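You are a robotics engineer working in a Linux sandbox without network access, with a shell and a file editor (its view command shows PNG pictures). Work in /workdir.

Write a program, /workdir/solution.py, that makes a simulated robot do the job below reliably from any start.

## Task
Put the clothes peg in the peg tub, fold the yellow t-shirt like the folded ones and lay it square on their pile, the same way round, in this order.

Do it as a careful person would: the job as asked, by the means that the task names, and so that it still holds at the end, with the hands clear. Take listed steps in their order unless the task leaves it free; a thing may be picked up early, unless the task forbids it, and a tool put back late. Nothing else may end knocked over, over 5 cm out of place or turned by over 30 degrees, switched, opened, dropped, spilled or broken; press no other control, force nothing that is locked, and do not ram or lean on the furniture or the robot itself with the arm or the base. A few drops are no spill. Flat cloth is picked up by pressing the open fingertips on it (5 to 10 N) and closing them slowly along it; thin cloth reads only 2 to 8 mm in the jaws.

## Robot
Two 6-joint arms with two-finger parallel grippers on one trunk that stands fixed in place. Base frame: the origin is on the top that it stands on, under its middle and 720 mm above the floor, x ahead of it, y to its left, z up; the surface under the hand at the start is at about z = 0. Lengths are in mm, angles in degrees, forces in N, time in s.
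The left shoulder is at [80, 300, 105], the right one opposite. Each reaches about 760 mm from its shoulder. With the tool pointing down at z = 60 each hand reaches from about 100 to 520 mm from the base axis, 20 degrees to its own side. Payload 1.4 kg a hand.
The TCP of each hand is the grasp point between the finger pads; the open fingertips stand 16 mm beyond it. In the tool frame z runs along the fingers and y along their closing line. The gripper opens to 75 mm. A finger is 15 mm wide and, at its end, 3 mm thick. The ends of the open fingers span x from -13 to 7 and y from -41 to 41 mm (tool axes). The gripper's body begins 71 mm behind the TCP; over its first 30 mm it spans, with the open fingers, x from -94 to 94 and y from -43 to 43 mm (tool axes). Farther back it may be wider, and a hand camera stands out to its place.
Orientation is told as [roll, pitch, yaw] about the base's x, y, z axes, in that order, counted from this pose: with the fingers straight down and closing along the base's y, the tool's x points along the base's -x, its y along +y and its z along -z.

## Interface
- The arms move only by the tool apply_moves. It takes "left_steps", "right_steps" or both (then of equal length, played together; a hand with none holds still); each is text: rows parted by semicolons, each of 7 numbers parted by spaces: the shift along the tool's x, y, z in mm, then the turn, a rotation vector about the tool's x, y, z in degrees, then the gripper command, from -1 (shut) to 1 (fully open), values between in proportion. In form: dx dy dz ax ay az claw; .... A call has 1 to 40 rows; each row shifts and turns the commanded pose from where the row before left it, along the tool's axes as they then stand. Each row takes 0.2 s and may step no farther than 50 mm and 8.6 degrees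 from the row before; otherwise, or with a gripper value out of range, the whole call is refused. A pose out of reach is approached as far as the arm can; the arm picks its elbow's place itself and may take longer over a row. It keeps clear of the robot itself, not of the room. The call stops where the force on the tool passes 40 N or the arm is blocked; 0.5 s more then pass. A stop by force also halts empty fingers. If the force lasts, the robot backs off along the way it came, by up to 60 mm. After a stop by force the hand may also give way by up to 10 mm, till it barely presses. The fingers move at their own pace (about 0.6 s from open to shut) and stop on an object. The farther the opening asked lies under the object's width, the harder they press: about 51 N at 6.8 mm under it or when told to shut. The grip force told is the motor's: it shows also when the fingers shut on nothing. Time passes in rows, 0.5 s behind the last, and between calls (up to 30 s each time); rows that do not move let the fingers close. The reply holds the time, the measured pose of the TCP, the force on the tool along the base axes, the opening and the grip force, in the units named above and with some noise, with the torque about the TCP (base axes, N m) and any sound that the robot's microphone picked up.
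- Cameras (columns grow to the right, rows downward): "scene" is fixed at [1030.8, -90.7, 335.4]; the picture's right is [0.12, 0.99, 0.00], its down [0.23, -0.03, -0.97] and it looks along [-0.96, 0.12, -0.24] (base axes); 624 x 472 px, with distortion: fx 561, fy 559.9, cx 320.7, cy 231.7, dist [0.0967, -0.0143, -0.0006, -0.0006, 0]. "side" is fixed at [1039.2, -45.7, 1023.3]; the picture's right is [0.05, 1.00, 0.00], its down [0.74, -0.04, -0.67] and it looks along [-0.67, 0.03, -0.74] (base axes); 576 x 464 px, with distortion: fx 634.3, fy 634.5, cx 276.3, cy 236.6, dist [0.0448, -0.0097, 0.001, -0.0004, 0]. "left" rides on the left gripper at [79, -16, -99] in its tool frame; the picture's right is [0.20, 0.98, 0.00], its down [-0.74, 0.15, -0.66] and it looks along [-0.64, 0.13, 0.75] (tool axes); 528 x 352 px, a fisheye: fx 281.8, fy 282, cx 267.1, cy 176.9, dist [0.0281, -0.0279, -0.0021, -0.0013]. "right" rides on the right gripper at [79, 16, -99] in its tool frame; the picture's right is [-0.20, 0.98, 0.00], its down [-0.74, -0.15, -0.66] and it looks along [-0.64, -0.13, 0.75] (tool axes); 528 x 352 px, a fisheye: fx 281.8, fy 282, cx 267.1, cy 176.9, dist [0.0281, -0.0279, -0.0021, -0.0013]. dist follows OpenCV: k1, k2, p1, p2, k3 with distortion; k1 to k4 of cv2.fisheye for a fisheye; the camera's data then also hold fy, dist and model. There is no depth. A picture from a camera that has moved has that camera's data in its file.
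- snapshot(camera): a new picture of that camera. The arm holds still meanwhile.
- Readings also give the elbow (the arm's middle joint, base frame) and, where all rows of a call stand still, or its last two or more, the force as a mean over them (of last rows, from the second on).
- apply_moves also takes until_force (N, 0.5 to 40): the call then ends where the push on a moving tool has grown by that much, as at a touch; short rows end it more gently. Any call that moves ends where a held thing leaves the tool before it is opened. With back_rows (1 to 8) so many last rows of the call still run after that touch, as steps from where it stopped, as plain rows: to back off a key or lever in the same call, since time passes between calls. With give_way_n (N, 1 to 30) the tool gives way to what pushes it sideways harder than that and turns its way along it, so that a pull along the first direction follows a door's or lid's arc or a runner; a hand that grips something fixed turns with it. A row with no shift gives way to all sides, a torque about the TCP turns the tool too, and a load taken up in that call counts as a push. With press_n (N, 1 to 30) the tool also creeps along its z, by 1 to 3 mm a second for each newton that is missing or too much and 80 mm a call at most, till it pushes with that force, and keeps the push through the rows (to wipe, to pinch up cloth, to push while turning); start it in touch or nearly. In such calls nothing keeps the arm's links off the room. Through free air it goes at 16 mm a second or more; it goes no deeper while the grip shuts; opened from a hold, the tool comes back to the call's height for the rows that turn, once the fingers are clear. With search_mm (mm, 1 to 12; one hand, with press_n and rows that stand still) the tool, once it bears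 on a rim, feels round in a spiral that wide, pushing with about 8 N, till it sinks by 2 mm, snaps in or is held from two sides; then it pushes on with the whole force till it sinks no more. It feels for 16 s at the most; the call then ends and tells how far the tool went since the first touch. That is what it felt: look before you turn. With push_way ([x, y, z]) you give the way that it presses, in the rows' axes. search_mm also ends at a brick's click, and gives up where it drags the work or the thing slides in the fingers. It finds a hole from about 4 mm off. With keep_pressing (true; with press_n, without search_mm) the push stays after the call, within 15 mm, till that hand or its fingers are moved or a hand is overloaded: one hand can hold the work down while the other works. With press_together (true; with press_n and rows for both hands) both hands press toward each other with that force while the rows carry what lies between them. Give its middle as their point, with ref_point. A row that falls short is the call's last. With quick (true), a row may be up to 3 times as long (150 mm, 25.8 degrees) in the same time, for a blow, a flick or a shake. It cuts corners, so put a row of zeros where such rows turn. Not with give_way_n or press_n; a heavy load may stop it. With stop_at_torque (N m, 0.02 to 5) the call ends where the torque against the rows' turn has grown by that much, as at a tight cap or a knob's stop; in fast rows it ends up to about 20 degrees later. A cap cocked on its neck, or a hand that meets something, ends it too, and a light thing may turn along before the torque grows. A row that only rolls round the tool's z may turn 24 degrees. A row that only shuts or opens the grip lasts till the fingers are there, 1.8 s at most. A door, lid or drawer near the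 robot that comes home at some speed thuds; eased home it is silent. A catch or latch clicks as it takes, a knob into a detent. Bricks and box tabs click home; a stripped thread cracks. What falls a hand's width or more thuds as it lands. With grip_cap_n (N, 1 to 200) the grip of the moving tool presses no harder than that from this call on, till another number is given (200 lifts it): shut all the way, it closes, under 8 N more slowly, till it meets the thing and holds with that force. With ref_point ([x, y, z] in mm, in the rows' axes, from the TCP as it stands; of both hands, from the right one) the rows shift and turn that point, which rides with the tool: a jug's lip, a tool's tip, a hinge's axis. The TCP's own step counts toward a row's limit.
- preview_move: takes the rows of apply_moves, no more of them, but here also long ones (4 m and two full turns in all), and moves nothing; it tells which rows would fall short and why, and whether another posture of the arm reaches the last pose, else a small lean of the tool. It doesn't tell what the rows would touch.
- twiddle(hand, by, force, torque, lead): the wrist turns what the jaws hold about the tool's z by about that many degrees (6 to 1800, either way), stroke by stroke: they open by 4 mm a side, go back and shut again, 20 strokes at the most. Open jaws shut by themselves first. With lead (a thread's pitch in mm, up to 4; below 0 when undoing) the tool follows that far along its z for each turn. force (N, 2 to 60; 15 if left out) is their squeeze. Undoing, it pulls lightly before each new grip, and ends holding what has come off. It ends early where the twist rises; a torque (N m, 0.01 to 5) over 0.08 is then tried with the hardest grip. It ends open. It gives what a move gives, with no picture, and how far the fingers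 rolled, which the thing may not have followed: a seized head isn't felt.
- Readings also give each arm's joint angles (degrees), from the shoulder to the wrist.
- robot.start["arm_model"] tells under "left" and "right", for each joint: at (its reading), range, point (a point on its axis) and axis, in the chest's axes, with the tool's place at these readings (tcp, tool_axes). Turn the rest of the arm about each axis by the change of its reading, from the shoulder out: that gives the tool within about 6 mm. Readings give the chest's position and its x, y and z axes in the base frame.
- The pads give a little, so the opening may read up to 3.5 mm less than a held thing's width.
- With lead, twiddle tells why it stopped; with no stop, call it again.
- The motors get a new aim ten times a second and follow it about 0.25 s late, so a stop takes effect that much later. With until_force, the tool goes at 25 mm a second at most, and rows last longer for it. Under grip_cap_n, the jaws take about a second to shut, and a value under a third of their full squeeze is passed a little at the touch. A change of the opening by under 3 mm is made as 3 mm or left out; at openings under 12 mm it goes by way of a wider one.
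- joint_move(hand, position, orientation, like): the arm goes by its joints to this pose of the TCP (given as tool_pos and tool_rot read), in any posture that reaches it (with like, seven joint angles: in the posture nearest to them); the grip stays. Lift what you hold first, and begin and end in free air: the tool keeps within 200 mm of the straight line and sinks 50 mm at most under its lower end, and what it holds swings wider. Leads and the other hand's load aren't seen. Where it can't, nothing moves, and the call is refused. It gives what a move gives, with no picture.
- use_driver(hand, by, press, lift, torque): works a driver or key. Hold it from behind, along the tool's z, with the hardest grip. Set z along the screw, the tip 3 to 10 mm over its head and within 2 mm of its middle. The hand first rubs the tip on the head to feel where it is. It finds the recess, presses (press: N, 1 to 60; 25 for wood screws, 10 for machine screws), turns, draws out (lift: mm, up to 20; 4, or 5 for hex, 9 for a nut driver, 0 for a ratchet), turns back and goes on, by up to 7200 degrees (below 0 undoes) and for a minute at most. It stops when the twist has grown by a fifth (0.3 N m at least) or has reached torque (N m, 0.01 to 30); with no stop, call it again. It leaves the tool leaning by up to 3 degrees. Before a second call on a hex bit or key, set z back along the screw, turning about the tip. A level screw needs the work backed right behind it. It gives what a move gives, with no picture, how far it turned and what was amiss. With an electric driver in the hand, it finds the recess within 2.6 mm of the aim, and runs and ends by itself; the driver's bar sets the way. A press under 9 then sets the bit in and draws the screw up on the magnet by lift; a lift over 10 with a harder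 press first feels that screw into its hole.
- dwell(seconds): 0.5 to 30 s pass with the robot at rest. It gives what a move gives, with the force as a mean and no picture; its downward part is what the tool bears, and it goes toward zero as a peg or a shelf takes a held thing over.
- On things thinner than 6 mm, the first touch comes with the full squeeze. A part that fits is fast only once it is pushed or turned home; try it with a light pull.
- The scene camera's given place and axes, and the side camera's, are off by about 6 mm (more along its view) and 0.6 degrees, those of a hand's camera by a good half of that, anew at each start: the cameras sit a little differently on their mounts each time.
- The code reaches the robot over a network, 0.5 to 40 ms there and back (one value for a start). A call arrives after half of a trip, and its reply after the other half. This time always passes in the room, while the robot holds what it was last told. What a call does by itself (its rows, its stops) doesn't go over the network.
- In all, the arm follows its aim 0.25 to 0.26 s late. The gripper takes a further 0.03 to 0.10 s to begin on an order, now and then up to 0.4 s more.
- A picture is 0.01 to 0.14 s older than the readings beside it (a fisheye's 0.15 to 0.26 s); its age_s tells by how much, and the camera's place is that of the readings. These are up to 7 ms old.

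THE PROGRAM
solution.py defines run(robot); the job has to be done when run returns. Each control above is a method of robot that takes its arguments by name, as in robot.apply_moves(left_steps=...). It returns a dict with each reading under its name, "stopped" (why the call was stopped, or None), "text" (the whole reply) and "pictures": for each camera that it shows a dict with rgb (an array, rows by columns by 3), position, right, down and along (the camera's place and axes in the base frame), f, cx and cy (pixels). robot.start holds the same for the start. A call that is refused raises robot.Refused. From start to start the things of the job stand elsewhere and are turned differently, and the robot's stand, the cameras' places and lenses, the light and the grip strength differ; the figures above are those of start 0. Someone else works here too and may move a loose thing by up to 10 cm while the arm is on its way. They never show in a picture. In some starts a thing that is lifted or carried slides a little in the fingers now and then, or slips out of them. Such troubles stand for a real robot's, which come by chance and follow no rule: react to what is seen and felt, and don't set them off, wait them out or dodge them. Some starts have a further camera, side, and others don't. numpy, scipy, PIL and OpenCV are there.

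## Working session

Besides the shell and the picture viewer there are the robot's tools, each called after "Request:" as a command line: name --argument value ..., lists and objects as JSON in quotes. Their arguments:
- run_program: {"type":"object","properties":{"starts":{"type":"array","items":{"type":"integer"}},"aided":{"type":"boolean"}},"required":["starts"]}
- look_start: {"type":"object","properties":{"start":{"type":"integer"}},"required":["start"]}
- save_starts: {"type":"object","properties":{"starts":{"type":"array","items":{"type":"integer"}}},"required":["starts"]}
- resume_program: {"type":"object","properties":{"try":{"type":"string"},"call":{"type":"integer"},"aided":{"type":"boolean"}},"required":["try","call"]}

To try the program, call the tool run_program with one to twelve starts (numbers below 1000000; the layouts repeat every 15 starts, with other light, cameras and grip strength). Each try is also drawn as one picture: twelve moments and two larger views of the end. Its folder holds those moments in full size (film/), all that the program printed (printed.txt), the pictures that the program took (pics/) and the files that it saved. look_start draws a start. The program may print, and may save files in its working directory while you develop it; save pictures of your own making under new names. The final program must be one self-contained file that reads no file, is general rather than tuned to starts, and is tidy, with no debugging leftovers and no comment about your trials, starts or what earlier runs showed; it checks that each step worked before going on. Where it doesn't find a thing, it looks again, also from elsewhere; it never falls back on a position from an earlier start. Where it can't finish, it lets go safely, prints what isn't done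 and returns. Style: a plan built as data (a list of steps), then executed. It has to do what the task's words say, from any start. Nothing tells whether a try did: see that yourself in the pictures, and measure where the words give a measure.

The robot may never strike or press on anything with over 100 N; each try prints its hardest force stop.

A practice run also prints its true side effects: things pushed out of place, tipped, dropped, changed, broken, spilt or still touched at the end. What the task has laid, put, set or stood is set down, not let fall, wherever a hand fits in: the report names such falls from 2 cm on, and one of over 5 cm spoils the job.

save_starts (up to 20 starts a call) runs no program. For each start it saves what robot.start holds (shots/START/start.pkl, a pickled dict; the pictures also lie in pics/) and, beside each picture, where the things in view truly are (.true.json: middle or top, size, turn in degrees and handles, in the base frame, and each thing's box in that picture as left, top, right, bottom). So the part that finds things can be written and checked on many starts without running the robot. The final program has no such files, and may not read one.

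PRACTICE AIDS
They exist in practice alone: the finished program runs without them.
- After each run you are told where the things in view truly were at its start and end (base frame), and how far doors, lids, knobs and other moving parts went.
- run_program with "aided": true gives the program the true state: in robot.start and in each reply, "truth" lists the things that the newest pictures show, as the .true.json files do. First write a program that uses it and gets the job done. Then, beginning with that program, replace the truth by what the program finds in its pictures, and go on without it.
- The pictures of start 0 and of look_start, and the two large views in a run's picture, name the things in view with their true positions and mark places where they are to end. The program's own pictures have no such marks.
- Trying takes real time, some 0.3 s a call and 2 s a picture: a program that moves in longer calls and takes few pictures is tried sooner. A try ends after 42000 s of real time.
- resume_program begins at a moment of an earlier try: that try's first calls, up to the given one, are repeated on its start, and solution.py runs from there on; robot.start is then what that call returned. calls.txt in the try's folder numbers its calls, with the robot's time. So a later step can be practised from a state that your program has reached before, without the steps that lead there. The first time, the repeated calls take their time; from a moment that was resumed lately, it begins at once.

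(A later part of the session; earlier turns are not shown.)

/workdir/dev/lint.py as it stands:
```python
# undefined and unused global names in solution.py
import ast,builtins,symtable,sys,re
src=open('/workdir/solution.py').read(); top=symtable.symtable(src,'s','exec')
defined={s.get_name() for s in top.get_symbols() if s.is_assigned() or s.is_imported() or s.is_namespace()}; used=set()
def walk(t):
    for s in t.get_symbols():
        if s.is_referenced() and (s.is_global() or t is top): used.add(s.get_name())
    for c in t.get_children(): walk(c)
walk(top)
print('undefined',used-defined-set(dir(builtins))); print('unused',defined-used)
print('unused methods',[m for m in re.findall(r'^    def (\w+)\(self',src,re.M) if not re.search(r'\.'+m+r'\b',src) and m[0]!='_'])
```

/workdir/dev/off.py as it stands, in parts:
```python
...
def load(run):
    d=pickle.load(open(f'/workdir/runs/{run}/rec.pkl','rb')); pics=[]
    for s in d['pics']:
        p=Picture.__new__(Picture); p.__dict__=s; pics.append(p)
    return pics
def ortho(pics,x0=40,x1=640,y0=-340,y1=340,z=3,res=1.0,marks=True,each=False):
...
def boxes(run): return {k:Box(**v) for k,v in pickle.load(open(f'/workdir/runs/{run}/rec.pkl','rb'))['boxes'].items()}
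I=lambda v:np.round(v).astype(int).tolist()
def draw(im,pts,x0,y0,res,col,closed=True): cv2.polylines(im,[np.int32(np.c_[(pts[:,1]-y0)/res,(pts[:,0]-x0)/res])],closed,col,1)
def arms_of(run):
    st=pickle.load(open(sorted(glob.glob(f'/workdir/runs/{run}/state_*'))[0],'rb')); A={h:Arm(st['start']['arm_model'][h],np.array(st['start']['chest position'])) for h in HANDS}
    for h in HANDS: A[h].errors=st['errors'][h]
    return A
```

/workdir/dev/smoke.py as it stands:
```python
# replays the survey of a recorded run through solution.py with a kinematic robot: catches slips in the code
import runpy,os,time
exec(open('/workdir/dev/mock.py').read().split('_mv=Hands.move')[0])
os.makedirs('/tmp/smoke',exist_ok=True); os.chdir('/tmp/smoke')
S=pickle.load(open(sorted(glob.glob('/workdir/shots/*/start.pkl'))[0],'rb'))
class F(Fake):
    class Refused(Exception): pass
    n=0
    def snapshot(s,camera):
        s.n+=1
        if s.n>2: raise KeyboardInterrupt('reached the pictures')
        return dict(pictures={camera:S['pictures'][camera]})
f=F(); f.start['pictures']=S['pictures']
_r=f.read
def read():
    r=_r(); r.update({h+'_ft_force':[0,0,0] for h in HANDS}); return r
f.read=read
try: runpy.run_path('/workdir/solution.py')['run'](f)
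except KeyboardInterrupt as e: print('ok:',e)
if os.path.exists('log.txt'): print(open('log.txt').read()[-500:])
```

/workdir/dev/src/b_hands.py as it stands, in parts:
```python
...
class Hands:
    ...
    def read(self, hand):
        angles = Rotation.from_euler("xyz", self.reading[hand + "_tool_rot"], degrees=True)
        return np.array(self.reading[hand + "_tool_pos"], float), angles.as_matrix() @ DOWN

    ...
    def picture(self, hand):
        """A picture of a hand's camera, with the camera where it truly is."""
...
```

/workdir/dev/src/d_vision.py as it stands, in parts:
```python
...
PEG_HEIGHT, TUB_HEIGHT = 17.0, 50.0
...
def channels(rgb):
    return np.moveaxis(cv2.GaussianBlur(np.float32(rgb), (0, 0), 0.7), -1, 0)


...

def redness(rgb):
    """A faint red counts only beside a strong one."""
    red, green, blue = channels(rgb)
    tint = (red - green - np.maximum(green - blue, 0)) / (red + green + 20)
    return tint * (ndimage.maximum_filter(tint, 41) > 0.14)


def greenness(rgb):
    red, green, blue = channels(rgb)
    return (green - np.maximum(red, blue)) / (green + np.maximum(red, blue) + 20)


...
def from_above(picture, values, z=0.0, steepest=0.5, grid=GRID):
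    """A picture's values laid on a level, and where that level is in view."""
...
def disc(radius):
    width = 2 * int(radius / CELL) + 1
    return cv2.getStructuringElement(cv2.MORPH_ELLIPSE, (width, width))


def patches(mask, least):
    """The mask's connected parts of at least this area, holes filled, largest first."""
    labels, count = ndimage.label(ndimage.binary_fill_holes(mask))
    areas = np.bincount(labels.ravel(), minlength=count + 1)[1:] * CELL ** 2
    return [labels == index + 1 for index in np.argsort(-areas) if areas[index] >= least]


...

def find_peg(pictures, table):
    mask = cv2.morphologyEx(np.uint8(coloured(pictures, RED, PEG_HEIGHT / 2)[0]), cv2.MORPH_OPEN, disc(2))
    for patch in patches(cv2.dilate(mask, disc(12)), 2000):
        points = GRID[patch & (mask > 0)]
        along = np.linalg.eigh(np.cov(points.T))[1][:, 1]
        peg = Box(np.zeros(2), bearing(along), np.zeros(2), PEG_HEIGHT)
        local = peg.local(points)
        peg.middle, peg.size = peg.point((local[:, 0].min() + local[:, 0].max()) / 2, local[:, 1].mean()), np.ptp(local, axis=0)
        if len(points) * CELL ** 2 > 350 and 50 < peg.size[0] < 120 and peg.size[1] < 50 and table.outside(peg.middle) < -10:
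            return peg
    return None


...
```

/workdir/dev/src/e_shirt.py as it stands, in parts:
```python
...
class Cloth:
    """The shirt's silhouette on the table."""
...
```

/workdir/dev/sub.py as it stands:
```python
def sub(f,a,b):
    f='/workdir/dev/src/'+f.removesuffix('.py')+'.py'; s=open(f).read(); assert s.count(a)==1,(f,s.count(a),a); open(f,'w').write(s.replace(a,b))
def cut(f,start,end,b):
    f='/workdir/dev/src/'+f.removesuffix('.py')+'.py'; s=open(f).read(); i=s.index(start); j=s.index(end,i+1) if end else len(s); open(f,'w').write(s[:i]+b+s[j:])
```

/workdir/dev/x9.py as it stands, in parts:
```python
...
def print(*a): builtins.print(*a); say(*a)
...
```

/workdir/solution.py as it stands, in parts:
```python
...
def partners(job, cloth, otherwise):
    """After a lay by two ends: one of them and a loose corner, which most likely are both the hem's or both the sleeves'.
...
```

View /workdir/view/a.png

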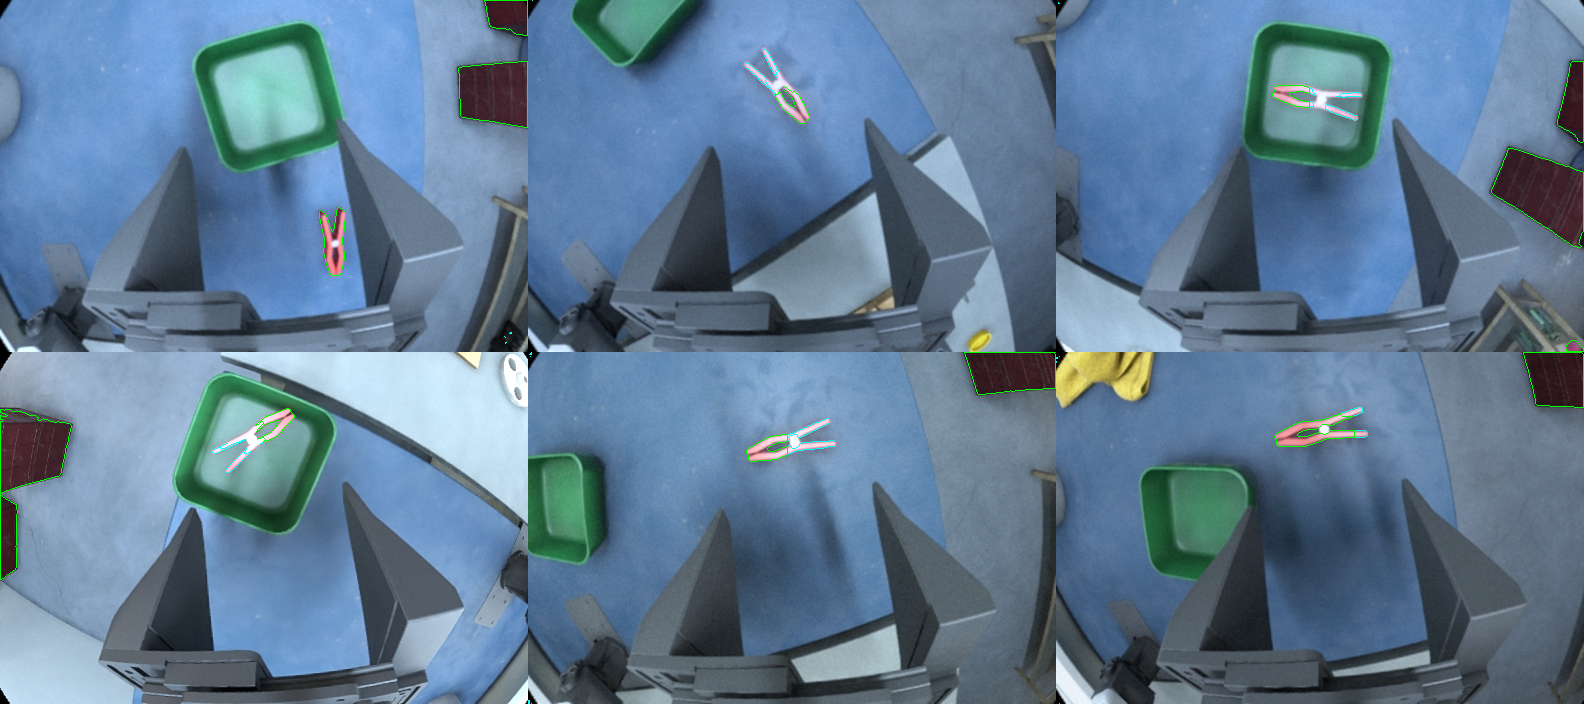

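```bash
cd /workdir && python3 - <<'E'
exec(open('/workdir/dev/sub.py').read())
cut('d_vision','def redness','def greenness','''def redness(rgb):
    red, green, blue = channels(rgb)
    return (red - green - np.maximum(green - blue, 0)) / (red + green + 20)


''')
sub('d_vision','''def find_peg(pictures, table):
''','''def find_peg(pictures, table):
    """The reddest thing of a peg's size on the table."""
    red = np.max([np.multiply(*from_above(picture, redness(picture.rgb), PEG_HEIGHT / 2)) for picture in pictures], 0)
''')
sub('d_vision','for patch in patches(cv2.dilate(mask, disc(12)), 2000):','for patch in sorted(patches(cv2.dilate(mask, disc(12)), 2000), key=lambda patch: -red[patch].max()):')
E
cat > /tmp/t.py <<'E'
exec(open('/workdir/dev/off.py').read())
for run in '090_start320','040_start64','039_start50','049_start163':
    P=load(run); tb=boxes(run)['table']; pg=find_peg(P[:16],tb); print(run,I(pg.middle),I(P[15].truth['clothes peg']['centre']),[ (p.call,I(q.middle)) for p in P[18:22] for q in [find_peg([p],tb)] if q])
run='049_start157'; P={p.call:p for p in load(run)}; B=boxes(run); g=[P[91],P[92]]; c=Cloth(g,B['table'],B['pile']); print(c.badge)
im=ortho(g,0,620,-330,500,res=1.76); draw(im,c.rim,0,-330,1.76,(255,0,255))
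cv2.imwrite('/workdir/view/a.png',np.hstack([im[:352],g[0].rgb[...,::-1],g[1].rgb[...,::-1]]))
E
python3 /tmp/t.py
```

```text
090_start320 [385, -62] [381, -64, 9] [(33, [378, -62]), (34, [379, -62]), (45, [379, -62]), (46, [379, -62])]
040_start64 [333, -41] [330, -42, 9] [(33, [334, -39]), (35, [331, -40]), (37, [329, -39])]
039_start50 [381, -63] [381, -64, 9] [(33, [380, -60]), (35, [381, -62]), (37, [379, -55])]
049_start163 [414, -236] [417, -224, 9] [(33, [415, -228]), (35, [422, -228]), (37, [416, -228]), (39, [419, -219])]
[ 208.29418222 -111.68386389]
```

View /workdir/view/a.png

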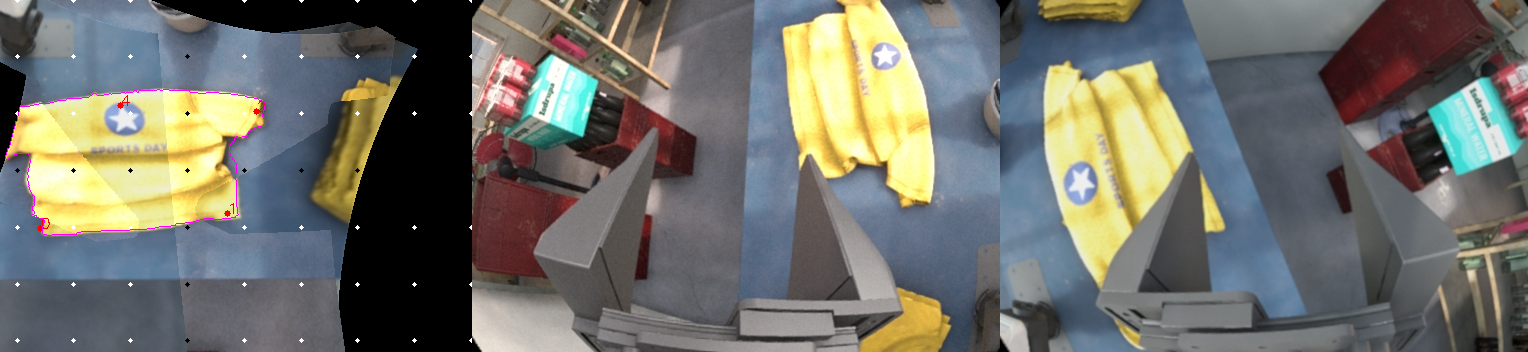

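```bash
cd /workdir && cat dev/src/*.py > solution.py && cp solution.py dev/plain_093.py && cp -r dev/src dev/src_093 && python3 dev/lint.py && python3 dev/smoke.py 2>&1 | tail -2 | cut -c1-200; cat > /tmp/t.py <<'E'
exec(open('/workdir/dev/off.py').read())
import types
run='090_start315'; P={p.call:p for p in load(run)}; B=boxes(run); c=Cloth([P[96],P[97]],B['table'],B['pile'])
job=types.SimpleNamespace(hands=types.SimpleNamespace(arms=arms_of(run)))
print(partners(job,c,False),partners(job,c,True))
E
python3 /tmp/t.py; grep -n "takes\b\|deeper\|SOME_" solution.py | grep -v '"""'
```

```text
undefined set()
unused {'run'}
unused methods []
cv2.error: OpenCV(4.12.0) /io/opencv/modules/imgproc/src/drawing.cpp:2404: error: (-215:Assertion failed) points.checkVector(2, CV_32S) >= 0 in function 'fillConvexPoly'

(array([456., 216.]), array([ 224., -188.])) (array([456., 216.]), array([ 224., -188.]))
```

Request:
run_program --starts '[324,325,326,327,328,329,330,331,332,333,334,335]'

```text
start 324: the program ran to its end; ended at 336 s after 248 calls; force stops 0; side effects: none; picture: runs/093_start324/film.png
truly, at the start (base frame, mm): clothes peg middle [426.0, -77.0, 9.0], turned 175.0 degrees; tub top [290.0, -122.0, 4.0], turned 69.0 degrees; yellow t-shirt middle [203.0, 168.0, 26.0], its own corners (two of the hem, then the upper outer ends) [[249.0, 207.0, 6.0], [238.0, 154.0, 2.0], [184.0, 197.0, 1.0], [248.0, 29.0, 7.0]], the middle of its top edge [176.0, 120.0, 2.0], 20% lying open; peg tub middle [290.0, -122.0, 25.0], turned 69.0 degrees; price sign middle [363.0, -535.0, 48.0], turned 90.0 degrees; coin plate middle [415.0, -535.0, 38.0], turned 90.0 degrees; parts block middle [383.0, -535.0, 24.0], turned 90.0 degrees; chute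 plate middle [475.0, -535.0, 35.0], turned 90.0 degrees; centre rod middle [310.0, -535.0, 70.0], turned 90.0 degrees; dosing wheel middle [213.0, -535.0, 21.0], turned 90.0 degrees; folded yellow t-shirt middle [295.0, 644.0, 31.0], turned 75.0 degrees; folded yellow t-shirt middle [301.0, 643.0, 52.0], turned 73.0 degrees; folded yellow t-shirt middle [302.0, 647.0, 10.0], turned 72.0 degrees; coin box middle [392.0, -661.0, 51.0], turned 105.0 degrees; domed lid middle [248.0, -665.0, 24.0], turned 90.0 degrees
truly, at the end (base frame, mm): clothes peg middle [292.0, -121.0, 13.0], turned -111.0 degrees; tub top [289.0, -121.0, 4.0], turned 69.0 degrees; yellow t-shirt middle [337.0, 656.0, 76.0], its own corners (two of the hem, then the upper outer ends) [[238.0, 649.0, 68.0], [278.0, 698.0, 67.0], [331.0, 647.0, 96.0], [350.0, 633.0, 80.0]], the middle of its top edge [225.0, 681.0, 69.0], 26% lying open; peg tub middle [289.0, -121.0, 25.0], turned 69.0 degrees; centre rod middle [310.0, -535.0, 70.0], turned 90.0 degrees; price sign middle [363.0, -535.0, 48.0], turned 90.0 degrees
truly, parts that move: window handle turns from 0 (shut) to 90 (open) degrees: 0 at the start, 0 to 0 on the way, 0 at the end
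The job is done.

start 325: the program ran to its end; ended at 361 s after 273 calls; force stops 0; side effects: none; picture: runs/093_start325/film.png
truly, at the start (base frame, mm): clothes peg middle [374.0, -14.0, 9.0], turned 114.0 degrees; tub top [228.0, -201.0, 4.0], turned 34.0 degrees; yellow t-shirt middle [216.0, 217.0, 26.0], its own corners (two of the hem, then the upper outer ends) [[264.0, 251.0, 6.0], [249.0, 200.0, 2.0], [199.0, 247.0, 1.0], [250.0, 75.0, 7.0]], the middle of its top edge [185.0, 170.0, 2.0], 20% lying open; peg tub middle [228.0, -201.0, 25.0], turned 34.0 degrees; chute plate middle [375.0, -535.0, 35.0], turned 90.0 degrees; coin plate middle [315.0, -535.0, 38.0], turned 90.0 degrees; parts block middle [283.0, -535.0, 24.0], turned 90.0 degrees; price sign middle [263.0, -535.0, 48.0], turned 90.0 degrees; centre rod middle [210.0, -535.0, 70.0], turned 90.0 degrees; dosing wheel middle [113.0, -535.0, 21.0], turned 90.0 degrees; coin box middle [292.0, -661.0, 51.0], turned 105.0 degrees; folded yellow t-shirt middle [173.0, 626.0, 31.0], turned 88.0 degrees; folded yellow t-shirt middle [177.0, 630.0, 52.0], turned 87.0 degrees; folded yellow t-shirt middle [179.0, 634.0, 10.0], turned 86.0 degrees
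truly, at the end (base frame, mm): clothes peg middle [230.0, -202.0, 13.0], turned 34.0 degrees; tub top [223.0, -203.0, 4.0], turned 33.0 degrees; yellow t-shirt middle [195.0, 630.0, 75.0], its own corners (two of the hem, then the upper outer ends) [[123.0, 622.0, 68.0], [130.0, 665.0, 70.0], [205.0, 622.0, 80.0], [177.0, 573.0, 90.0]], the middle of its top edge [60.0, 621.0, 64.0], 29% lying open; peg tub middle [223.0, -203.0, 25.0], turned 33.0 degrees; price sign middle [263.0, -535.0, 48.0], turned 90.0 degrees
Trouble: the left hand caught no cloth.
The job is done.

start 326: the program ran to its end; ended at 264 s after 206 calls; force stops 0; side effects: none; picture: runs/093_start326/film.png
truly, at the start (base frame, mm): clothes peg middle [265.0, -49.0, 9.0], turned -107.0 degrees; tub top [407.0, -221.0, 4.0], turned 109.0 degrees; yellow t-shirt middle [321.0, 227.0, 26.0], its own corners (two of the hem, then the upper outer ends) [[363.0, 269.0, 6.0], [356.0, 216.0, 2.0], [299.0, 254.0, 1.0], [378.0, 92.0, 7.0]], the middle of its top edge [298.0, 176.0, 2.0], 20% lying open; peg tub middle [407.0, -221.0, 25.0], turned 109.0 degrees; folded yellow t-shirt middle [290.0, 500.0, 52.0], turned 95.0 degrees; folded yellow t-shirt middle [283.0, 489.0, 31.0], turned 96.0 degrees; price sign middle [363.0, -535.0, 48.0], turned 90.0 degrees; coin plate middle [415.0, -535.0, 38.0], turned 90.0 degrees; folded yellow t-shirt middle [288.0, 498.0, 10.0], turned 94.0 degrees; parts block middle [383.0, -535.0, 24.0], turned 90.0 degrees; chute plate middle [475.0, -535.0, 35.0], turned 90.0 degrees; centre rod middle [310.0, -535.0, 70.0], turned 90.0 degrees; dosing wheel middle [213.0, -535.0, 21.0], turned 90.0 degrees; coin box middle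 [392.0, -661.0, 51.0], turned 105.0 degrees; domed lid middle [248.0, -665.0, 24.0], turned 90.0 degrees
truly, at the end (base frame, mm): clothes peg middle [412.0, -221.0, 13.0], turned -162.0 degrees; tub top [410.0, -223.0, 4.0], turned 108.0 degrees; yellow t-shirt middle [304.0, 496.0, 77.0], its own corners (two of the hem, then the upper outer ends) [[235.0, 455.0, 67.0], [224.0, 521.0, 66.0], [317.0, 485.0, 81.0], [289.0, 482.0, 71.0]], the middle of its top edge [180.0, 490.0, 64.0], 26% lying open; peg tub middle [410.0, -223.0, 25.0], turned 108.0 degrees; folded yellow t-shirt middle [295.0, 490.0, 52.0], turned 93.0 degrees; folded yellow t-shirt middle [287.0, 484.0, 31.0], turned 94.0 degrees; centre rod middle [310.0, -535.0, 70.0], turned 90.0 degrees; folded yellow t-shirt middle [293.0, 491.0, 10.0], turned 91.0 degrees; price sign middle [363.0, -535.0, 48.0], turned 90.0 degrees
truly, parts that move: window handle turns from 0 (shut) to 90 (open) degrees: 0 at the start, 0 to 0 on the way, 0 at the end
The job is done.

start 327: the program ran to its end; ended at 280 s after 207 calls; force stops 0; side effects: none; picture: runs/093_start327/film.png
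truly, at the start (base frame, mm): clothes peg middle [420.0, -144.0, 9.0], turned -140.0 degrees; tub top [239.0, -137.0, 4.0], turned 77.0 degrees; yellow t-shirt middle [257.0, 174.0, 26.0], its own corners (two of the hem, then the upper outer ends) [[303.0, 212.0, 6.0], [292.0, 160.0, 2.0], [238.0, 203.0, 1.0], [302.0, 35.0, 7.0]], the middle of its top edge [230.0, 126.0, 2.0], 20% lying open; peg tub middle [239.0, -137.0, 25.0], turned 77.0 degrees; price sign middle [363.0, -535.0, 48.0], turned 90.0 degrees; coin plate middle [415.0, -535.0, 38.0], turned 90.0 degrees; parts block middle [383.0, -535.0, 24.0], turned 90.0 degrees; centre rod middle [310.0, -535.0, 70.0], turned 90.0 degrees; chute plate middle [475.0, -535.0, 35.0], turned 90.0 degrees; dosing wheel middle [213.0, -535.0, 21.0], turned 90.0 degrees; folded yellow t-shirt middle [204.0, 546.0, 31.0], turned 112.0 degrees; folded yellow t-shirt middle [208.0, 552.0, 52.0], turned 111.0 degrees; folded yellow t-shirt middle [207.0, 551.0, 10.0], turned 109.0 degrees; coin box middle [392.0, -661.0, 51.0], turned 105.0 degrees
truly, at the end (base frame, mm): clothes peg middle [240.0, -133.0, 13.0], turned -104.0 degrees; tub top [241.0, -135.0, 4.0], turned 77.0 degrees; yellow t-shirt middle [232.0, 560.0, 75.0], its own corners (two of the hem, then the upper outer ends) [[157.0, 494.0, 70.0], [106.0, 617.0, 76.0], [241.0, 511.0, 79.0], [217.0, 560.0, 80.0]], the middle of its top edge [117.0, 527.0, 69.0], 26% lying open; peg tub middle [241.0, -135.0, 25.0], turned 77.0 degrees; centre rod middle [310.0, -535.0, 70.0], turned 90.0 degrees; price sign middle [363.0, -535.0, 48.0], turned 90.0 degrees
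truly, parts that move: window handle turns from 0 (shut) to 90 (open) degrees: 0 at the start, 0 to 0 on the way, 0 at the end
The job is done.

start 328: the program ran to its end; ended at 495 s after 361 calls; force stops 3, the hardest at 47 N; side effects: none; picture: runs/093_start328/film.png
truly, at the start (base frame, mm): clothes peg middle [417.0, -224.0, 9.0], turned -88.0 degrees; tub top [357.0, -58.0, 4.0], turned 11.0 degrees; yellow t-shirt middle [217.0, 256.0, 26.0], its own corners (two of the hem, then the upper outer ends) [[265.0, 293.0, 6.0], [251.0, 241.0, 2.0], [199.0, 286.0, 1.0], [257.0, 116.0, 7.0]], the middle of its top edge [189.0, 209.0, 2.0], 20% lying open; price sign middle [363.0, -535.0, 48.0], turned 90.0 degrees; coin plate middle [415.0, -535.0, 38.0], turned 90.0 degrees; parts block middle [383.0, -535.0, 24.0], turned 90.0 degrees; centre rod middle [310.0, -535.0, 70.0], turned 90.0 degrees; peg tub middle [357.0, -58.0, 25.0], turned 11.0 degrees; chute plate middle [475.0, -535.0, 35.0], turned 90.0 degrees; folded yellow t-shirt middle [341.0, 583.0, 31.0], turned 110.0 degrees; folded yellow t-shirt middle [345.0, 590.0, 52.0], turned 109.0 degrees; folded yellow t-shirt middle [343.0, 588.0, 10.0], turned 108.0 degrees; dosing wheel middle [213.0, -535.0, 21.0], turned 90.0 degrees; coin box middle [392.0, -661.0, 51.0], turned 105.0 degrees
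truly, at the end (base frame, mm): clothes peg middle [362.0, -57.0, 13.0], turned -172.0 degrees; tub top [360.0, -60.0, 4.0], turned 10.0 degrees; yellow t-shirt middle [373.0, 596.0, 75.0], its own corners (two of the hem, then the upper outer ends) [[273.0, 506.0, 73.0], [288.0, 592.0, 71.0], [379.0, 560.0, 84.0], [386.0, 612.0, 69.0]], the middle of its top edge [271.0, 573.0, 68.0], 27% lying open; peg tub middle [360.0, -60.0, 25.0], turned 10.0 degrees; centre rod middle [310.0, -535.0, 70.0], turned 90.0 degrees
truly, parts that move: window handle turns from 0 (shut) to 90 (open) degrees: 0 at the start, 0 to 0 on the way, 0 at the end
Trouble: the folded t-shirt isn't of the size of those on the pile.
The pile is pushed anew: a move was cut short (stopped in row 5 (left hand): the force on the tool passed its limit at 40 N (the readings are from after the stop); the commanded pose is now the measured one).
The pile is pushed anew: a move was cut short (stopped in row 12 (left hand): the force on the tool passed its limit at 47 N (the readings are from after the stop); the commanded pose is now the measured one).
The job is done.

start 329: the program ran to its end; ended at 306 s after 231 calls; force stops 0; side effects: none; picture: runs/093_start329/film.png
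truly, at the start (base frame, mm): clothes peg middle [390.0, -262.0, 9.0], turned -143.0 degrees; tub top [250.0, -352.0, 4.0], turned -83.0 degrees; yellow t-shirt middle [203.0, -73.0, 26.0], its own corners (two of the hem, then the upper outer ends) [[261.0, -60.0, 6.0], [227.0, -102.0, 2.0], [199.0, -39.0, 1.0], [180.0, -218.0, 7.0]], the middle of its top edge [157.0, -105.0, 2.0], 20% lying open; folded yellow t-shirt middle [323.0, 239.0, 52.0], turned 94.0 degrees; folded yellow t-shirt middle [316.0, 229.0, 31.0], turned 96.0 degrees; folded yellow t-shirt middle [320.0, 238.0, 10.0], turned 93.0 degrees; peg tub middle [250.0, -352.0, 25.0], turned -83.0 degrees
truly, at the end (base frame, mm): clothes peg middle [248.0, -354.0, 13.0], turned -172.0 degrees; tub top [247.0, -355.0, 4.0], turned -82.0 degrees; yellow t-shirt middle [325.0, 232.0, 76.0], its own corners (two of the hem, then the upper outer ends) [[250.0, 220.0, 71.0], [241.0, 267.0, 73.0], [311.0, 201.0, 81.0], [331.0, 241.0, 71.0]], the middle of its top edge [210.0, 223.0, 70.0], 27% lying open; folded yellow t-shirt middle [315.0, 237.0, 52.0], turned 93.0 degrees; folded yellow t-shirt middle [314.0, 236.0, 31.0], turned 93.0 degrees; folded yellow t-shirt middle [319.0, 238.0, 10.0], turned 91.0 degrees; peg tub middle [247.0, -355.0, 25.0], turned -82.0 degrees
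The job is done.

start 330: the program ran to its end; ended at 297 s after 217 calls; force stops 0; side effects: none; picture: runs/093_start330/film.png
truly, at the start (base frame, mm): clothes peg middle [438.0, -93.0, 9.0], turned 17.0 degrees; tub top [285.0, -222.0, 4.0], turned 76.0 degrees; yellow t-shirt middle [300.0, 235.0, 26.0], its own corners (two of the hem, then the upper outer ends) [[351.0, 266.0, 6.0], [332.0, 216.0, 2.0], [285.0, 267.0, 1.0], [324.0, 91.0, 7.0]], the middle of its top edge [266.0, 191.0, 2.0], 21% lying open; peg tub middle [285.0, -222.0, 25.0], turned 76.0 degrees; price sign middle [363.0, -535.0, 48.0], turned 90.0 degrees; coin plate middle [415.0, -535.0, 38.0], turned 90.0 degrees; parts block middle [383.0, -535.0, 24.0], turned 90.0 degrees; centre rod middle [310.0, -535.0, 70.0], turned 90.0 degrees; chute plate middle [475.0, -535.0, 35.0], turned 90.0 degrees; dosing wheel middle [213.0, -535.0, 21.0], turned 90.0 degrees; folded yellow t-shirt middle [216.0, 572.0, 31.0], turned 102.0 degrees; folded yellow t-shirt middle [222.0, 584.0, 52.0], turned 101.0 degrees; folded yellow t-shirt middle [220.0, 579.0, 10.0], turned 99.0 degrees; coin box middle [392.0, -661.0, 51.0], turned 105.0 degrees; domed lid middle [248.0, -665.0, 24.0], turned 90.0 degrees
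truly, at the end (base frame, mm): clothes peg middle [277.0, -221.0, 13.0], turned -14.0 degrees; tub top [280.0, -222.0, 4.0], turned 75.0 degrees; yellow t-shirt middle [241.0, 580.0, 77.0], its own corners (two of the hem, then the upper outer ends) [[157.0, 503.0, 66.0], [127.0, 606.0, 66.0], [220.0, 531.0, 92.0], [222.0, 561.0, 85.0]], the middle of its top edge [133.0, 572.0, 71.0], 26% lying open; peg tub middle [280.0, -222.0, 25.0], turned 75.0 degrees; price sign middle [363.0, -535.0, 48.0], turned 90.0 degrees
truly, parts that move: window handle turns from 0 (shut) to 90 (open) degrees: 0 at the start, 0 to 0 on the way, 0 at the end
The job is done.

start 331: the program ran to its end; ended at 735 s after 574 calls; force stops 0; side effects: none; picture: runs/093_start331/film.png
truly, at the start (base frame, mm): clothes peg middle [396.0, -100.0, 9.0], turned 107.0 degrees; tub top [283.0, -115.0, 4.0], turned -83.0 degrees; yellow t-shirt middle [275.0, 207.0, 26.0], its own corners (two of the hem, then the upper outer ends) [[329.0, 232.0, 6.0], [304.0, 184.0, 2.0], [264.0, 240.0, 1.0], [281.0, 61.0, 7.0]], the middle of its top edge [236.0, 167.0, 2.0], 20% lying open; peg tub middle [283.0, -115.0, 25.0], turned -83.0 degrees; folded yellow t-shirt middle [253.0, 509.0, 31.0], turned 116.0 degrees; folded yellow t-shirt middle [256.0, 515.0, 52.0], turned 115.0 degrees; folded yellow t-shirt middle [255.0, 517.0, 10.0], turned 113.0 degrees; chute plate middle [425.0, -585.0, 35.0], turned 90.0 degrees; coin plate middle [365.0, -585.0, 38.0], turned 90.0 degrees; price sign middle [313.0, -585.0, 48.0], turned 90.0 degrees; parts block middle [333.0, -585.0, 24.0], turned 90.0 degrees; centre rod middle [260.0, -585.0, 70.0], turned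 90.0 degrees; coin box middle [342.0, -711.0, 51.0], turned 105.0 degrees
truly, at the end (base frame, mm): clothes peg middle [279.0, -115.0, 13.0], turned 6.0 degrees; tub top [282.0, -117.0, 4.0], turned -83.0 degrees; yellow t-shirt middle [270.0, 496.0, 75.0], its own corners (two of the hem, then the upper outer ends) [[212.0, 449.0, 71.0], [186.0, 513.0, 78.0], [261.0, 470.0, 79.0], [243.0, 529.0, 68.0]], the middle of its top edge [155.0, 436.0, 56.0], 29% lying open; peg tub middle [282.0, -117.0, 25.0], turned -83.0 degrees; folded yellow t-shirt middle [265.0, 497.0, 52.0], turned 110.0 degrees; folded yellow t-shirt middle [259.0, 492.0, 31.0], turned 111.0 degrees; folded yellow t-shirt middle [258.0, 498.0, 10.0], turned 111.0 degrees
Trouble: the t-shirt's sides aren't folded in.
Trouble: the folded t-shirt isn't of the size of those on the pile.
The job is done.

start 332: the program ran to its end; ended at 498 s after 374 calls; force stops 0; side effects: none; picture: runs/093_start332/film.png
truly, at the start (base frame, mm): clothes peg middle [441.0, -139.0, 9.0], turned -84.0 degrees; tub top [193.0, -6.0, 4.0], turned 173.0 degrees; yellow t-shirt middle [290.0, 246.0, 26.0], its own corners (two of the hem, then the upper outer ends) [[342.0, 276.0, 6.0], [322.0, 226.0, 2.0], [276.0, 278.0, 1.0], [310.0, 102.0, 7.0]], the middle of its top edge [255.0, 203.0, 2.0], 20% lying open; price sign middle [363.0, -535.0, 48.0], turned 90.0 degrees; coin plate middle [415.0, -535.0, 38.0], turned 90.0 degrees; parts block middle [383.0, -535.0, 24.0], turned 90.0 degrees; chute plate middle [475.0, -535.0, 35.0], turned 90.0 degrees; centre rod middle [310.0, -535.0, 70.0], turned 90.0 degrees; folded yellow t-shirt middle [237.0, 533.0, 52.0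], turned 70.0 degrees; folded yellow t-shirt middle [232.0, 532.0, 31.0], turned 71.0 degrees; folded yellow t-shirt middle [239.0, 534.0, 10.0], turned 68.0 degrees; dosing wheel middle [213.0, -535.0, 21.0], turned 90.0 degrees; peg tub middle [193.0, -6.0, 25.0], turned 173.0 degrees; coin box middle [392.0, -661.0, 51.0], turned 105.0 degrees; domed lid middle [248.0, -665.0, 24.0], turned 90.0 degrees
truly, at the end (base frame, mm): clothes peg middle [193.0, -7.0, 13.0], turned -97.0 degrees; tub top [195.0, -6.0, 4.0], turned 173.0 degrees; yellow t-shirt middle [252.0, 528.0, 77.0], its own corners (two of the hem, then the upper outer ends) [[164.0, 509.0, 67.0], [191.0, 590.0, 67.0], [254.0, 508.0, 97.0], [244.0, 507.0, 101.0]], the middle of its top edge [139.0, 562.0, 69.0], 26% lying open; peg tub middle [195.0, -6.0, 25.0], turned 173.0 degrees; centre rod middle [310.0, -535.0, 70.0], turned 90.0 degrees; price sign middle [363.0, -535.0, 48.0], turned 90.0 degrees
truly, parts that move: window handle turns from 0 (shut) to 90 (open) degrees: 0 at the start, 0 to 0 on the way, 0 at the end
Trouble: the folded t-shirt isn't of the size of those on the pile.
The job is done.

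start 333: the program ran to its end; ended at 319 s after 240 calls; force stops 0; side effects: none; picture: runs/093_start333/film.png
truly, at the start (base frame, mm): clothes peg middle [292.0, -249.0, 9.0], turned -141.0 degrees; tub top [304.0, -72.0, 4.0], turned 103.0 degrees; yellow t-shirt middle [313.0, 272.0, 26.0], its own corners (two of the hem, then the upper outer ends) [[365.0, 302.0, 6.0], [345.0, 252.0, 2.0], [300.0, 304.0, 1.0], [333.0, 128.0, 7.0]], the middle of its top edge [278.0, 229.0, 2.0], 20% lying open; price sign middle [363.0, -535.0, 48.0], turned 90.0 degrees; coin plate middle [415.0, -535.0, 38.0], turned 90.0 degrees; parts block middle [383.0, -535.0, 24.0], turned 90.0 degrees; chute plate middle [475.0, -535.0, 35.0], turned 90.0 degrees; centre rod middle [310.0, -535.0, 70.0], turned 90.0 degrees; peg tub middle [304.0, -72.0, 25.0], turned 103.0 degrees; folded yellow t-shirt middle [198.0, 532.0, 52.0], turned 85.0 degrees; folded yellow t-shirt middle [194.0, 530.0, 31.0], turned 86.0 degrees; dosing wheel middle [213.0, -535.0, 21.0], turned 90.0 degrees; folded yellow t-shirt middle [200.0, 538.0, 10.0], turned 83.0 degrees; coin box middle [392.0, -661.0, 51.0], turned 105.0 degrees; domed lid middle [248.0, -665.0, 24.0], turned 90.0 degrees
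truly, at the end (base frame, mm): clothes peg middle [312.0, -70.0, 13.0], turned -165.0 degrees; tub top [311.0, -71.0, 4.0], turned 102.0 degrees; yellow t-shirt middle [208.0, 518.0, 77.0], its own corners (two of the hem, then the upper outer ends) [[124.0, 470.0, 68.0], [116.0, 529.0, 76.0], [212.0, 516.0, 72.0], [223.0, 505.0, 71.0]], the middle of its top edge [87.0, 519.0, 64.0], 28% lying open; peg tub middle [311.0, -71.0, 25.0], turned 102.0 degrees; centre rod middle [310.0, -535.0, 70.0], turned 90.0 degrees; price sign middle [363.0, -535.0, 48.0], turned 90.0 degrees
truly, parts that move: window handle turns from 0 (shut) to 90 (open) degrees: 0 at the start, 0 to 0 on the way, 0 at the end
The job is done.

start 334: the program ran to its end; ended at 310 s after 230 calls; force stops 0; side effects: none; picture: runs/093_start334/film.png
truly, at the start (base frame, mm): clothes peg middle [330.0, -42.0, 9.0], turned 71.0 degrees; tub top [459.0, -180.0, 4.0], turned 176.0 degrees; yellow t-shirt middle [303.0, 218.0, 26.0], its own corners (two of the hem, then the upper outer ends) [[353.0, 251.0, 6.0], [335.0, 200.0, 2.0], [287.0, 249.0, 1.0], [331.0, 75.0, 7.0]], the middle of its top edge [270.0, 173.0, 2.0], 20% lying open; peg tub middle [459.0, -180.0, 25.0], turned 176.0 degrees; price sign middle [363.0, -535.0, 48.0], turned 90.0 degrees; coin plate middle [415.0, -535.0, 38.0], turned 90.0 degrees; parts block middle [383.0, -535.0, 24.0], turned 90.0 degrees; chute plate middle [475.0, -535.0, 35.0], turned 90.0 degrees; centre rod middle [310.0, -535.0, 70.0], turned 90.0 degrees; dosing wheel middle [213.0, -535.0, 21.0], turned 90.0 degrees; folded yellow t-shirt middle [244.0, 624.0, 52.0], turned 60.0 degrees; folded yellow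 t-shirt middle [238.0, 619.0, 31.0], turned 61.0 degrees; coin box middle [392.0, -661.0, 51.0], turned 105.0 degrees; folded yellow t-shirt middle [246.0, 622.0, 10.0], turned 58.0 degrees; domed lid middle [248.0, -665.0, 24.0], turned 90.0 degrees
truly, at the end (base frame, mm): clothes peg middle [470.0, -178.0, 13.0], turned 0.0 degrees; tub top [467.0, -181.0, 4.0], turned 175.0 degrees; yellow t-shirt middle [254.0, 628.0, 77.0], its own corners (two of the hem, then the upper outer ends) [[159.0, 630.0, 68.0], [193.0, 689.0, 67.0], [216.0, 594.0, 86.0], [230.0, 603.0, 84.0]], the middle of its top edge [153.0, 684.0, 69.0], 25% lying open; peg tub middle [467.0, -181.0, 25.0], turned 175.0 degrees; centre rod middle [310.0, -535.0, 70.0], turned 90.0 degrees; price sign middle [363.0, -535.0, 48.0], turned 90.0 degrees
truly, parts that move: window handle turns from 0 (shut) to 90 (open) degrees: 0 at the start, 0 to 0 on the way, 0 at the end
The job is done.

start 335: the program ran to its end; ended at 696 s after 499 calls; force stops 0; side effects: none; picture: runs/093_start335/film.png
truly, at the start (base frame, mm): clothes peg middle [381.0, -64.0, 9.0], turned -85.0 degrees; tub top [251.0, -104.0, 4.0], turned -49.0 degrees; yellow t-shirt middle [300.0, 264.0, 26.0], its own corners (two of the hem, then the upper outer ends) [[357.0, 282.0, 6.0], [326.0, 238.0, 2.0], [294.0, 299.0, 1.0], [287.0, 119.0, 7.0]], the middle of its top edge [256.0, 230.0, 2.0], 20% lying open; price sign middle [363.0, -535.0, 48.0], turned 90.0 degrees; coin plate middle [415.0, -535.0, 38.0], turned 90.0 degrees; parts block middle [383.0, -535.0, 24.0], turned 90.0 degrees; centre rod middle [310.0, -535.0, 70.0], turned 90.0 degrees; peg tub middle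 [251.0, -104.0, 25.0], turned -49.0 degrees; chute plate middle [475.0, -535.0, 35.0], turned 90.0 degrees; dosing wheel middle [213.0, -535.0, 21.0], turned 90.0 degrees; folded yellow t-shirt middle [211.0, 564.0, 31.0], turned 121.0 degrees; folded yellow t-shirt middle [213.0, 570.0, 52.0], turned 120.0 degrees; folded yellow t-shirt middle [213.0, 572.0, 10.0], turned 118.0 degrees; coin box middle [392.0, -661.0, 51.0], turned 105.0 degrees; domed lid middle [248.0, -665.0, 24.0], turned 90.0 degrees
truly, at the end (base frame, mm): clothes peg middle [251.0, -106.0, 13.0], turned -136.0 degrees; tub top [248.0, -105.0, 4.0], turned -49.0 degrees; yellow t-shirt middle [235.0, 581.0, 76.0], its own corners (two of the hem, then the upper outer ends) [[191.0, 486.0, 67.0], [154.0, 551.0, 71.0], [221.0, 641.0, 74.0], [230.0, 615.0, 67.0]], the middle of its top edge [148.0, 532.0, 69.0], 28% lying open; peg tub middle [248.0, -105.0, 25.0], turned -49.0 degrees; centre rod middle [310.0, -535.0, 70.0], turned 90.0 degrees; price sign middle [363.0, -535.0, 48.0], turned 90.0 degrees
truly, parts that move: window handle turns from 0 (shut) to 90 (open) degrees: 0 at the start, 0 to 0 on the way, 0 at the end
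Trouble: the t-shirt hangs over the pile's edge.
The t-shirt is taken up anew: the right hand caught no cloth.
The job is done.
```

```bash
cd /workdir && cmp solution.py dev/plain_093.py && echo same && python3 dev/plainm.py 093
```

```text
same
324 slab [233, 209] shirt [238, 218] edges near/right [-2, 2] far/left [3, 10] turn 2 out 7 corners [13, 8, 11, 11] pack [241, 214] [18, 5, 11, 19] badge [22, 6] puck 5.2 9.3
325 slab [227, 206] shirt [252, 233] edges near/right [-13, -10] far/left [12, 17] turn 5 out 16 corners [19, 5, 12, 21] pack [237, 220] [30, 8, 3, 26] badge [8, 7] puck 9.0 11.3
326 slab [223, 204] shirt [243, 214] edges near/right [-17, -1] far/left [2, 8] turn 4 out 14 corners [18, 9, 16, 8] pack [223, 209] [23, 6, 11, 8] badge [8, 4] puck 10.8 7.5
327 slab [225, 206] shirt [240, 216] edges near/right [-8, 4] far/left [6, 15] turn 4 out 11 corners [10, 11, 9, 10] pack [228, 210] [11, 11, 4, 17] badge [17, 13] puck 7.4 8.7
328 slab [235, 210] shirt [245, 219] edges near/right [2, -2] far/left [11, 7] turn 2 out 6 corners [4, 7, 10, 23] pack [248, 216] [8, 9, 6, 19] badge [43, 11] puck 4.9 10.4
329 slab [229, 207] shirt [233, 214] edges near/right [1, -8] far/left [5, -1] turn 1 out 6 corners [20, 13, 7, 15] pack [236, 211] [24, 9, 4, 21] badge [24, -15] puck 12.5 10.2
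330 slab [226, 202] shirt [244, 224] edges near/right [-10, -14] far/left [8, 8] turn 7 out 9 corners [22, 8, 8, 18] pack [237, 204] [36, 6, 8, 16] badge [36, 6] puck 7.0 6.1
331 slab [230, 224] shirt [247, 241] edges near/right [-15, -14] far/left [2, 3] turn 0 out 11 corners [16, 11, 13, 27] pack [239, 216] [25, 5, 5, 17] badge [1, -11] puck 14.2 7.4
332 slab [224, 204] shirt [228, 215] edges near/right [0, -11] far/left [4, 0] turn -2 out 7 corners [15, 15, 8, 15] pack [226, 210] [19, 4, 12, 23] badge [26, -11] puck 7.7 11.2
333 slab [226, 205] shirt [234, 216] edges near/right [-15, -11] far/left [-8, 0] turn 0 out 14 corners [15, 18, 5, 19] pack [218, 222] [13, 14, 4, 15] badge [5, -3] puck 12.3 9.8
334 slab [235, 209] shirt [245, 207] edges near/right [-6, 5] far/left [4, 2] turn 1 out 10 corners [13, 8, 14, 8] pack [239, 205] [14, 4, 10, 14] badge [25, 14] puck 7.6 7.3
335 slab [228, 206] shirt [239, 225] edges near/right [-4, -2] far/left [8, 17] turn 2 out 11 corners [10, 7, 27, 10] pack [227, 227] [10, 6, 12, 16] badge [19, 1] puck 9.0 10.2
```

```bash
cd /workdir && cat dev/plainv.py && cat dev/plainm.py && wc solution.py
```

```text
# plainv.py RUN [starts]: last picture of the left hand (the pile), turned to a top view
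import sys,glob,json,re,os,numpy as np,cv2
ns={}; exec(''.join(open(f).read() for f in sorted(glob.glob('/workdir/dev/src/*.py'))),ns)
def pic(f):
    d=json.load(open(f[:-3]+'json')); d['rgb']=cv2.imread(f)[...,::-1]; return ns['Picture'](d)
def top(f,z=85,half=175,res=.85,at=None):
    p=pic(f); H,W=p.rgb.shape[:2]
    def ortho(c,half,res):
        u=np.r_[-half:half:res]; X,Y=np.meshgrid(c[0]-u,c[1]-u,indexing='ij')
        px=np.float32(p.project(np.dstack([X,Y,0*X+z]))); return cv2.remap(p.rgb,px,None,cv2.INTER_CUBIC),X,Y
    if at is None:
        im,X,Y=ortho(p.position[:2],190,3); m=ns['yellowness'](im)>ns['YELLOW'][1]*1.3
        at=np.array([X[m].mean(),Y[m].mean()]) if m.any() else p.position[:2]
    return np.ascontiguousarray(ortho(at,half,res)[0][...,::-1])
if __name__=='__main__':
    ims=[]; C=int(os.environ.get('C',4))
    for d in sorted(glob.glob(f'/workdir/runs/{sys.argv[1]}_start*')):
        s=d.split('start')[1]
        if sys.argv[2:] and s not in sys.argv[2:]: continue
        fs=sorted(glob.glob(d+'/pics/*_left.png'),key=lambda f:int(os.path.basename(f).split('_')[0]))
        im=top(fs[int(os.environ.get('K',-1))],res=float(os.environ.get('R',.85))); cv2.putText(im,s,(5,18),0,.6,(255,255,255),2); ims.append(im)
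    while len(ims)%C: ims.append(ims[0]*0)
    cv2.imwrite('/workdir/view/a.png',np.vstack([np.hstack(ims[i:i+C]) for i in range(0,len(ims),C)]))
# plainm.py RUN [starts]: the shirt on the pile against the bare pile seen just before the lay (raw camera poses, same posture)
exec(open('/workdir/dev/plainv.py').read().split("if __name__")[0])
from dataclasses import replace
Box,Cloth,GRID=ns['Box'],ns['Cloth'],ns['GRID']
TABLE=Box(np.array([300.,100]),0.,np.array([900.,1700]))
def cloth(f,z):
    p=pic(f); p.free=np.ones(p.rgb.shape[:2],bool); p.free[int(.83*352):]=0
    return Cloth([p],TABLE,None,z,p.position[:2])
I=lambda v:np.round(v).astype(int).tolist()
ims=[]
for d in sorted(glob.glob(f'/workdir/runs/{sys.argv[1]}_start*')):
    s=d.split('start')[1]
    if sys.argv[2:] and s not in sys.argv[2:]: continue
    if 'The job is done' not in open(d+'/printed.txt').read(): continue
    fs=sorted(glob.glob(d+'/pics/*_left.png'),key=lambda f:int(os.path.basename(f).split('_')[0]))
    pos=np.array([json.load(open(f[:-3]+'json'))['position'] for f in fs])
    k=max(i for i in range(2,len(fs)) if pos[i-1][1]<130 and abs(pos[i][1]-pos[i-2][1])<60 and pos[i][1]>150 and pos[i-1][2]>380 and pos[i][2]-pos[i-2][2]>8)
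    bare,pack,on=cloth(fs[k-2],62),cloth(fs[k-1],18),cloth(fs[k],80)
    r=bare.rectangle(-10); slab=replace(r,middle=bare.badge-ns['BADGE']@r.axes)
    b=slab.local(bare.rim); o=slab.local(on.rim); q=on.rectangle(slab.heading); pr=pack.rectangle(0)
    corner=[np.linalg.norm(on.rim-c,axis=1).min() for c in q.corners()]
    print(s,'slab',I(np.ptp(b,axis=0)),'shirt',I(np.ptp(o,axis=0)),'edges near/right',I(o.min(0)-b.min(0)),'far/left',I(o.max(0)-b.max(0)),'turn',round(q.heading-slab.heading),'out',round(q.outside(on.rim).max()),'corners',I(corner),'pack',I(pr.size),I([np.linalg.norm(pack.rim-c,axis=1).min() for c in pr.corners()]),'badge',I(slab.local(on.badge)),'puck %.1f %.1f'%(pack.puckers(pr.heading),on.puckers(slab.heading)))
    row=[]
    for c,fr,z in (pack,pr,18),(on,slab,80):
        u=np.r_[-150:150:1.]; A,B=np.meshgrid(-u,-u,indexing='ij')
        im=np.ascontiguousarray(cv2.remap(c.picture.rgb,np.float32(c.picture.project(np.dstack([fr.point(A,B),0*A+z]))),None,cv2.INTER_CUBIC)[...,::-1])
        if c is on: cv2.polylines(im,[np.int32(150-b[:,::-1])],True,(0,0,255),1)
        cv2.putText(im,s,(5,18),0,.6,(255,255,255),2); ims.append(im)
C=6
while len(ims)%C: ims.append(ims[0]*0)
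cv2.imwrite('/workdir/view/a.png',np.vstack([np.hstack(ims[i:i+C]) for i in range(0,len(ims),C)]))
  2058  12684 102726 solution.py
```

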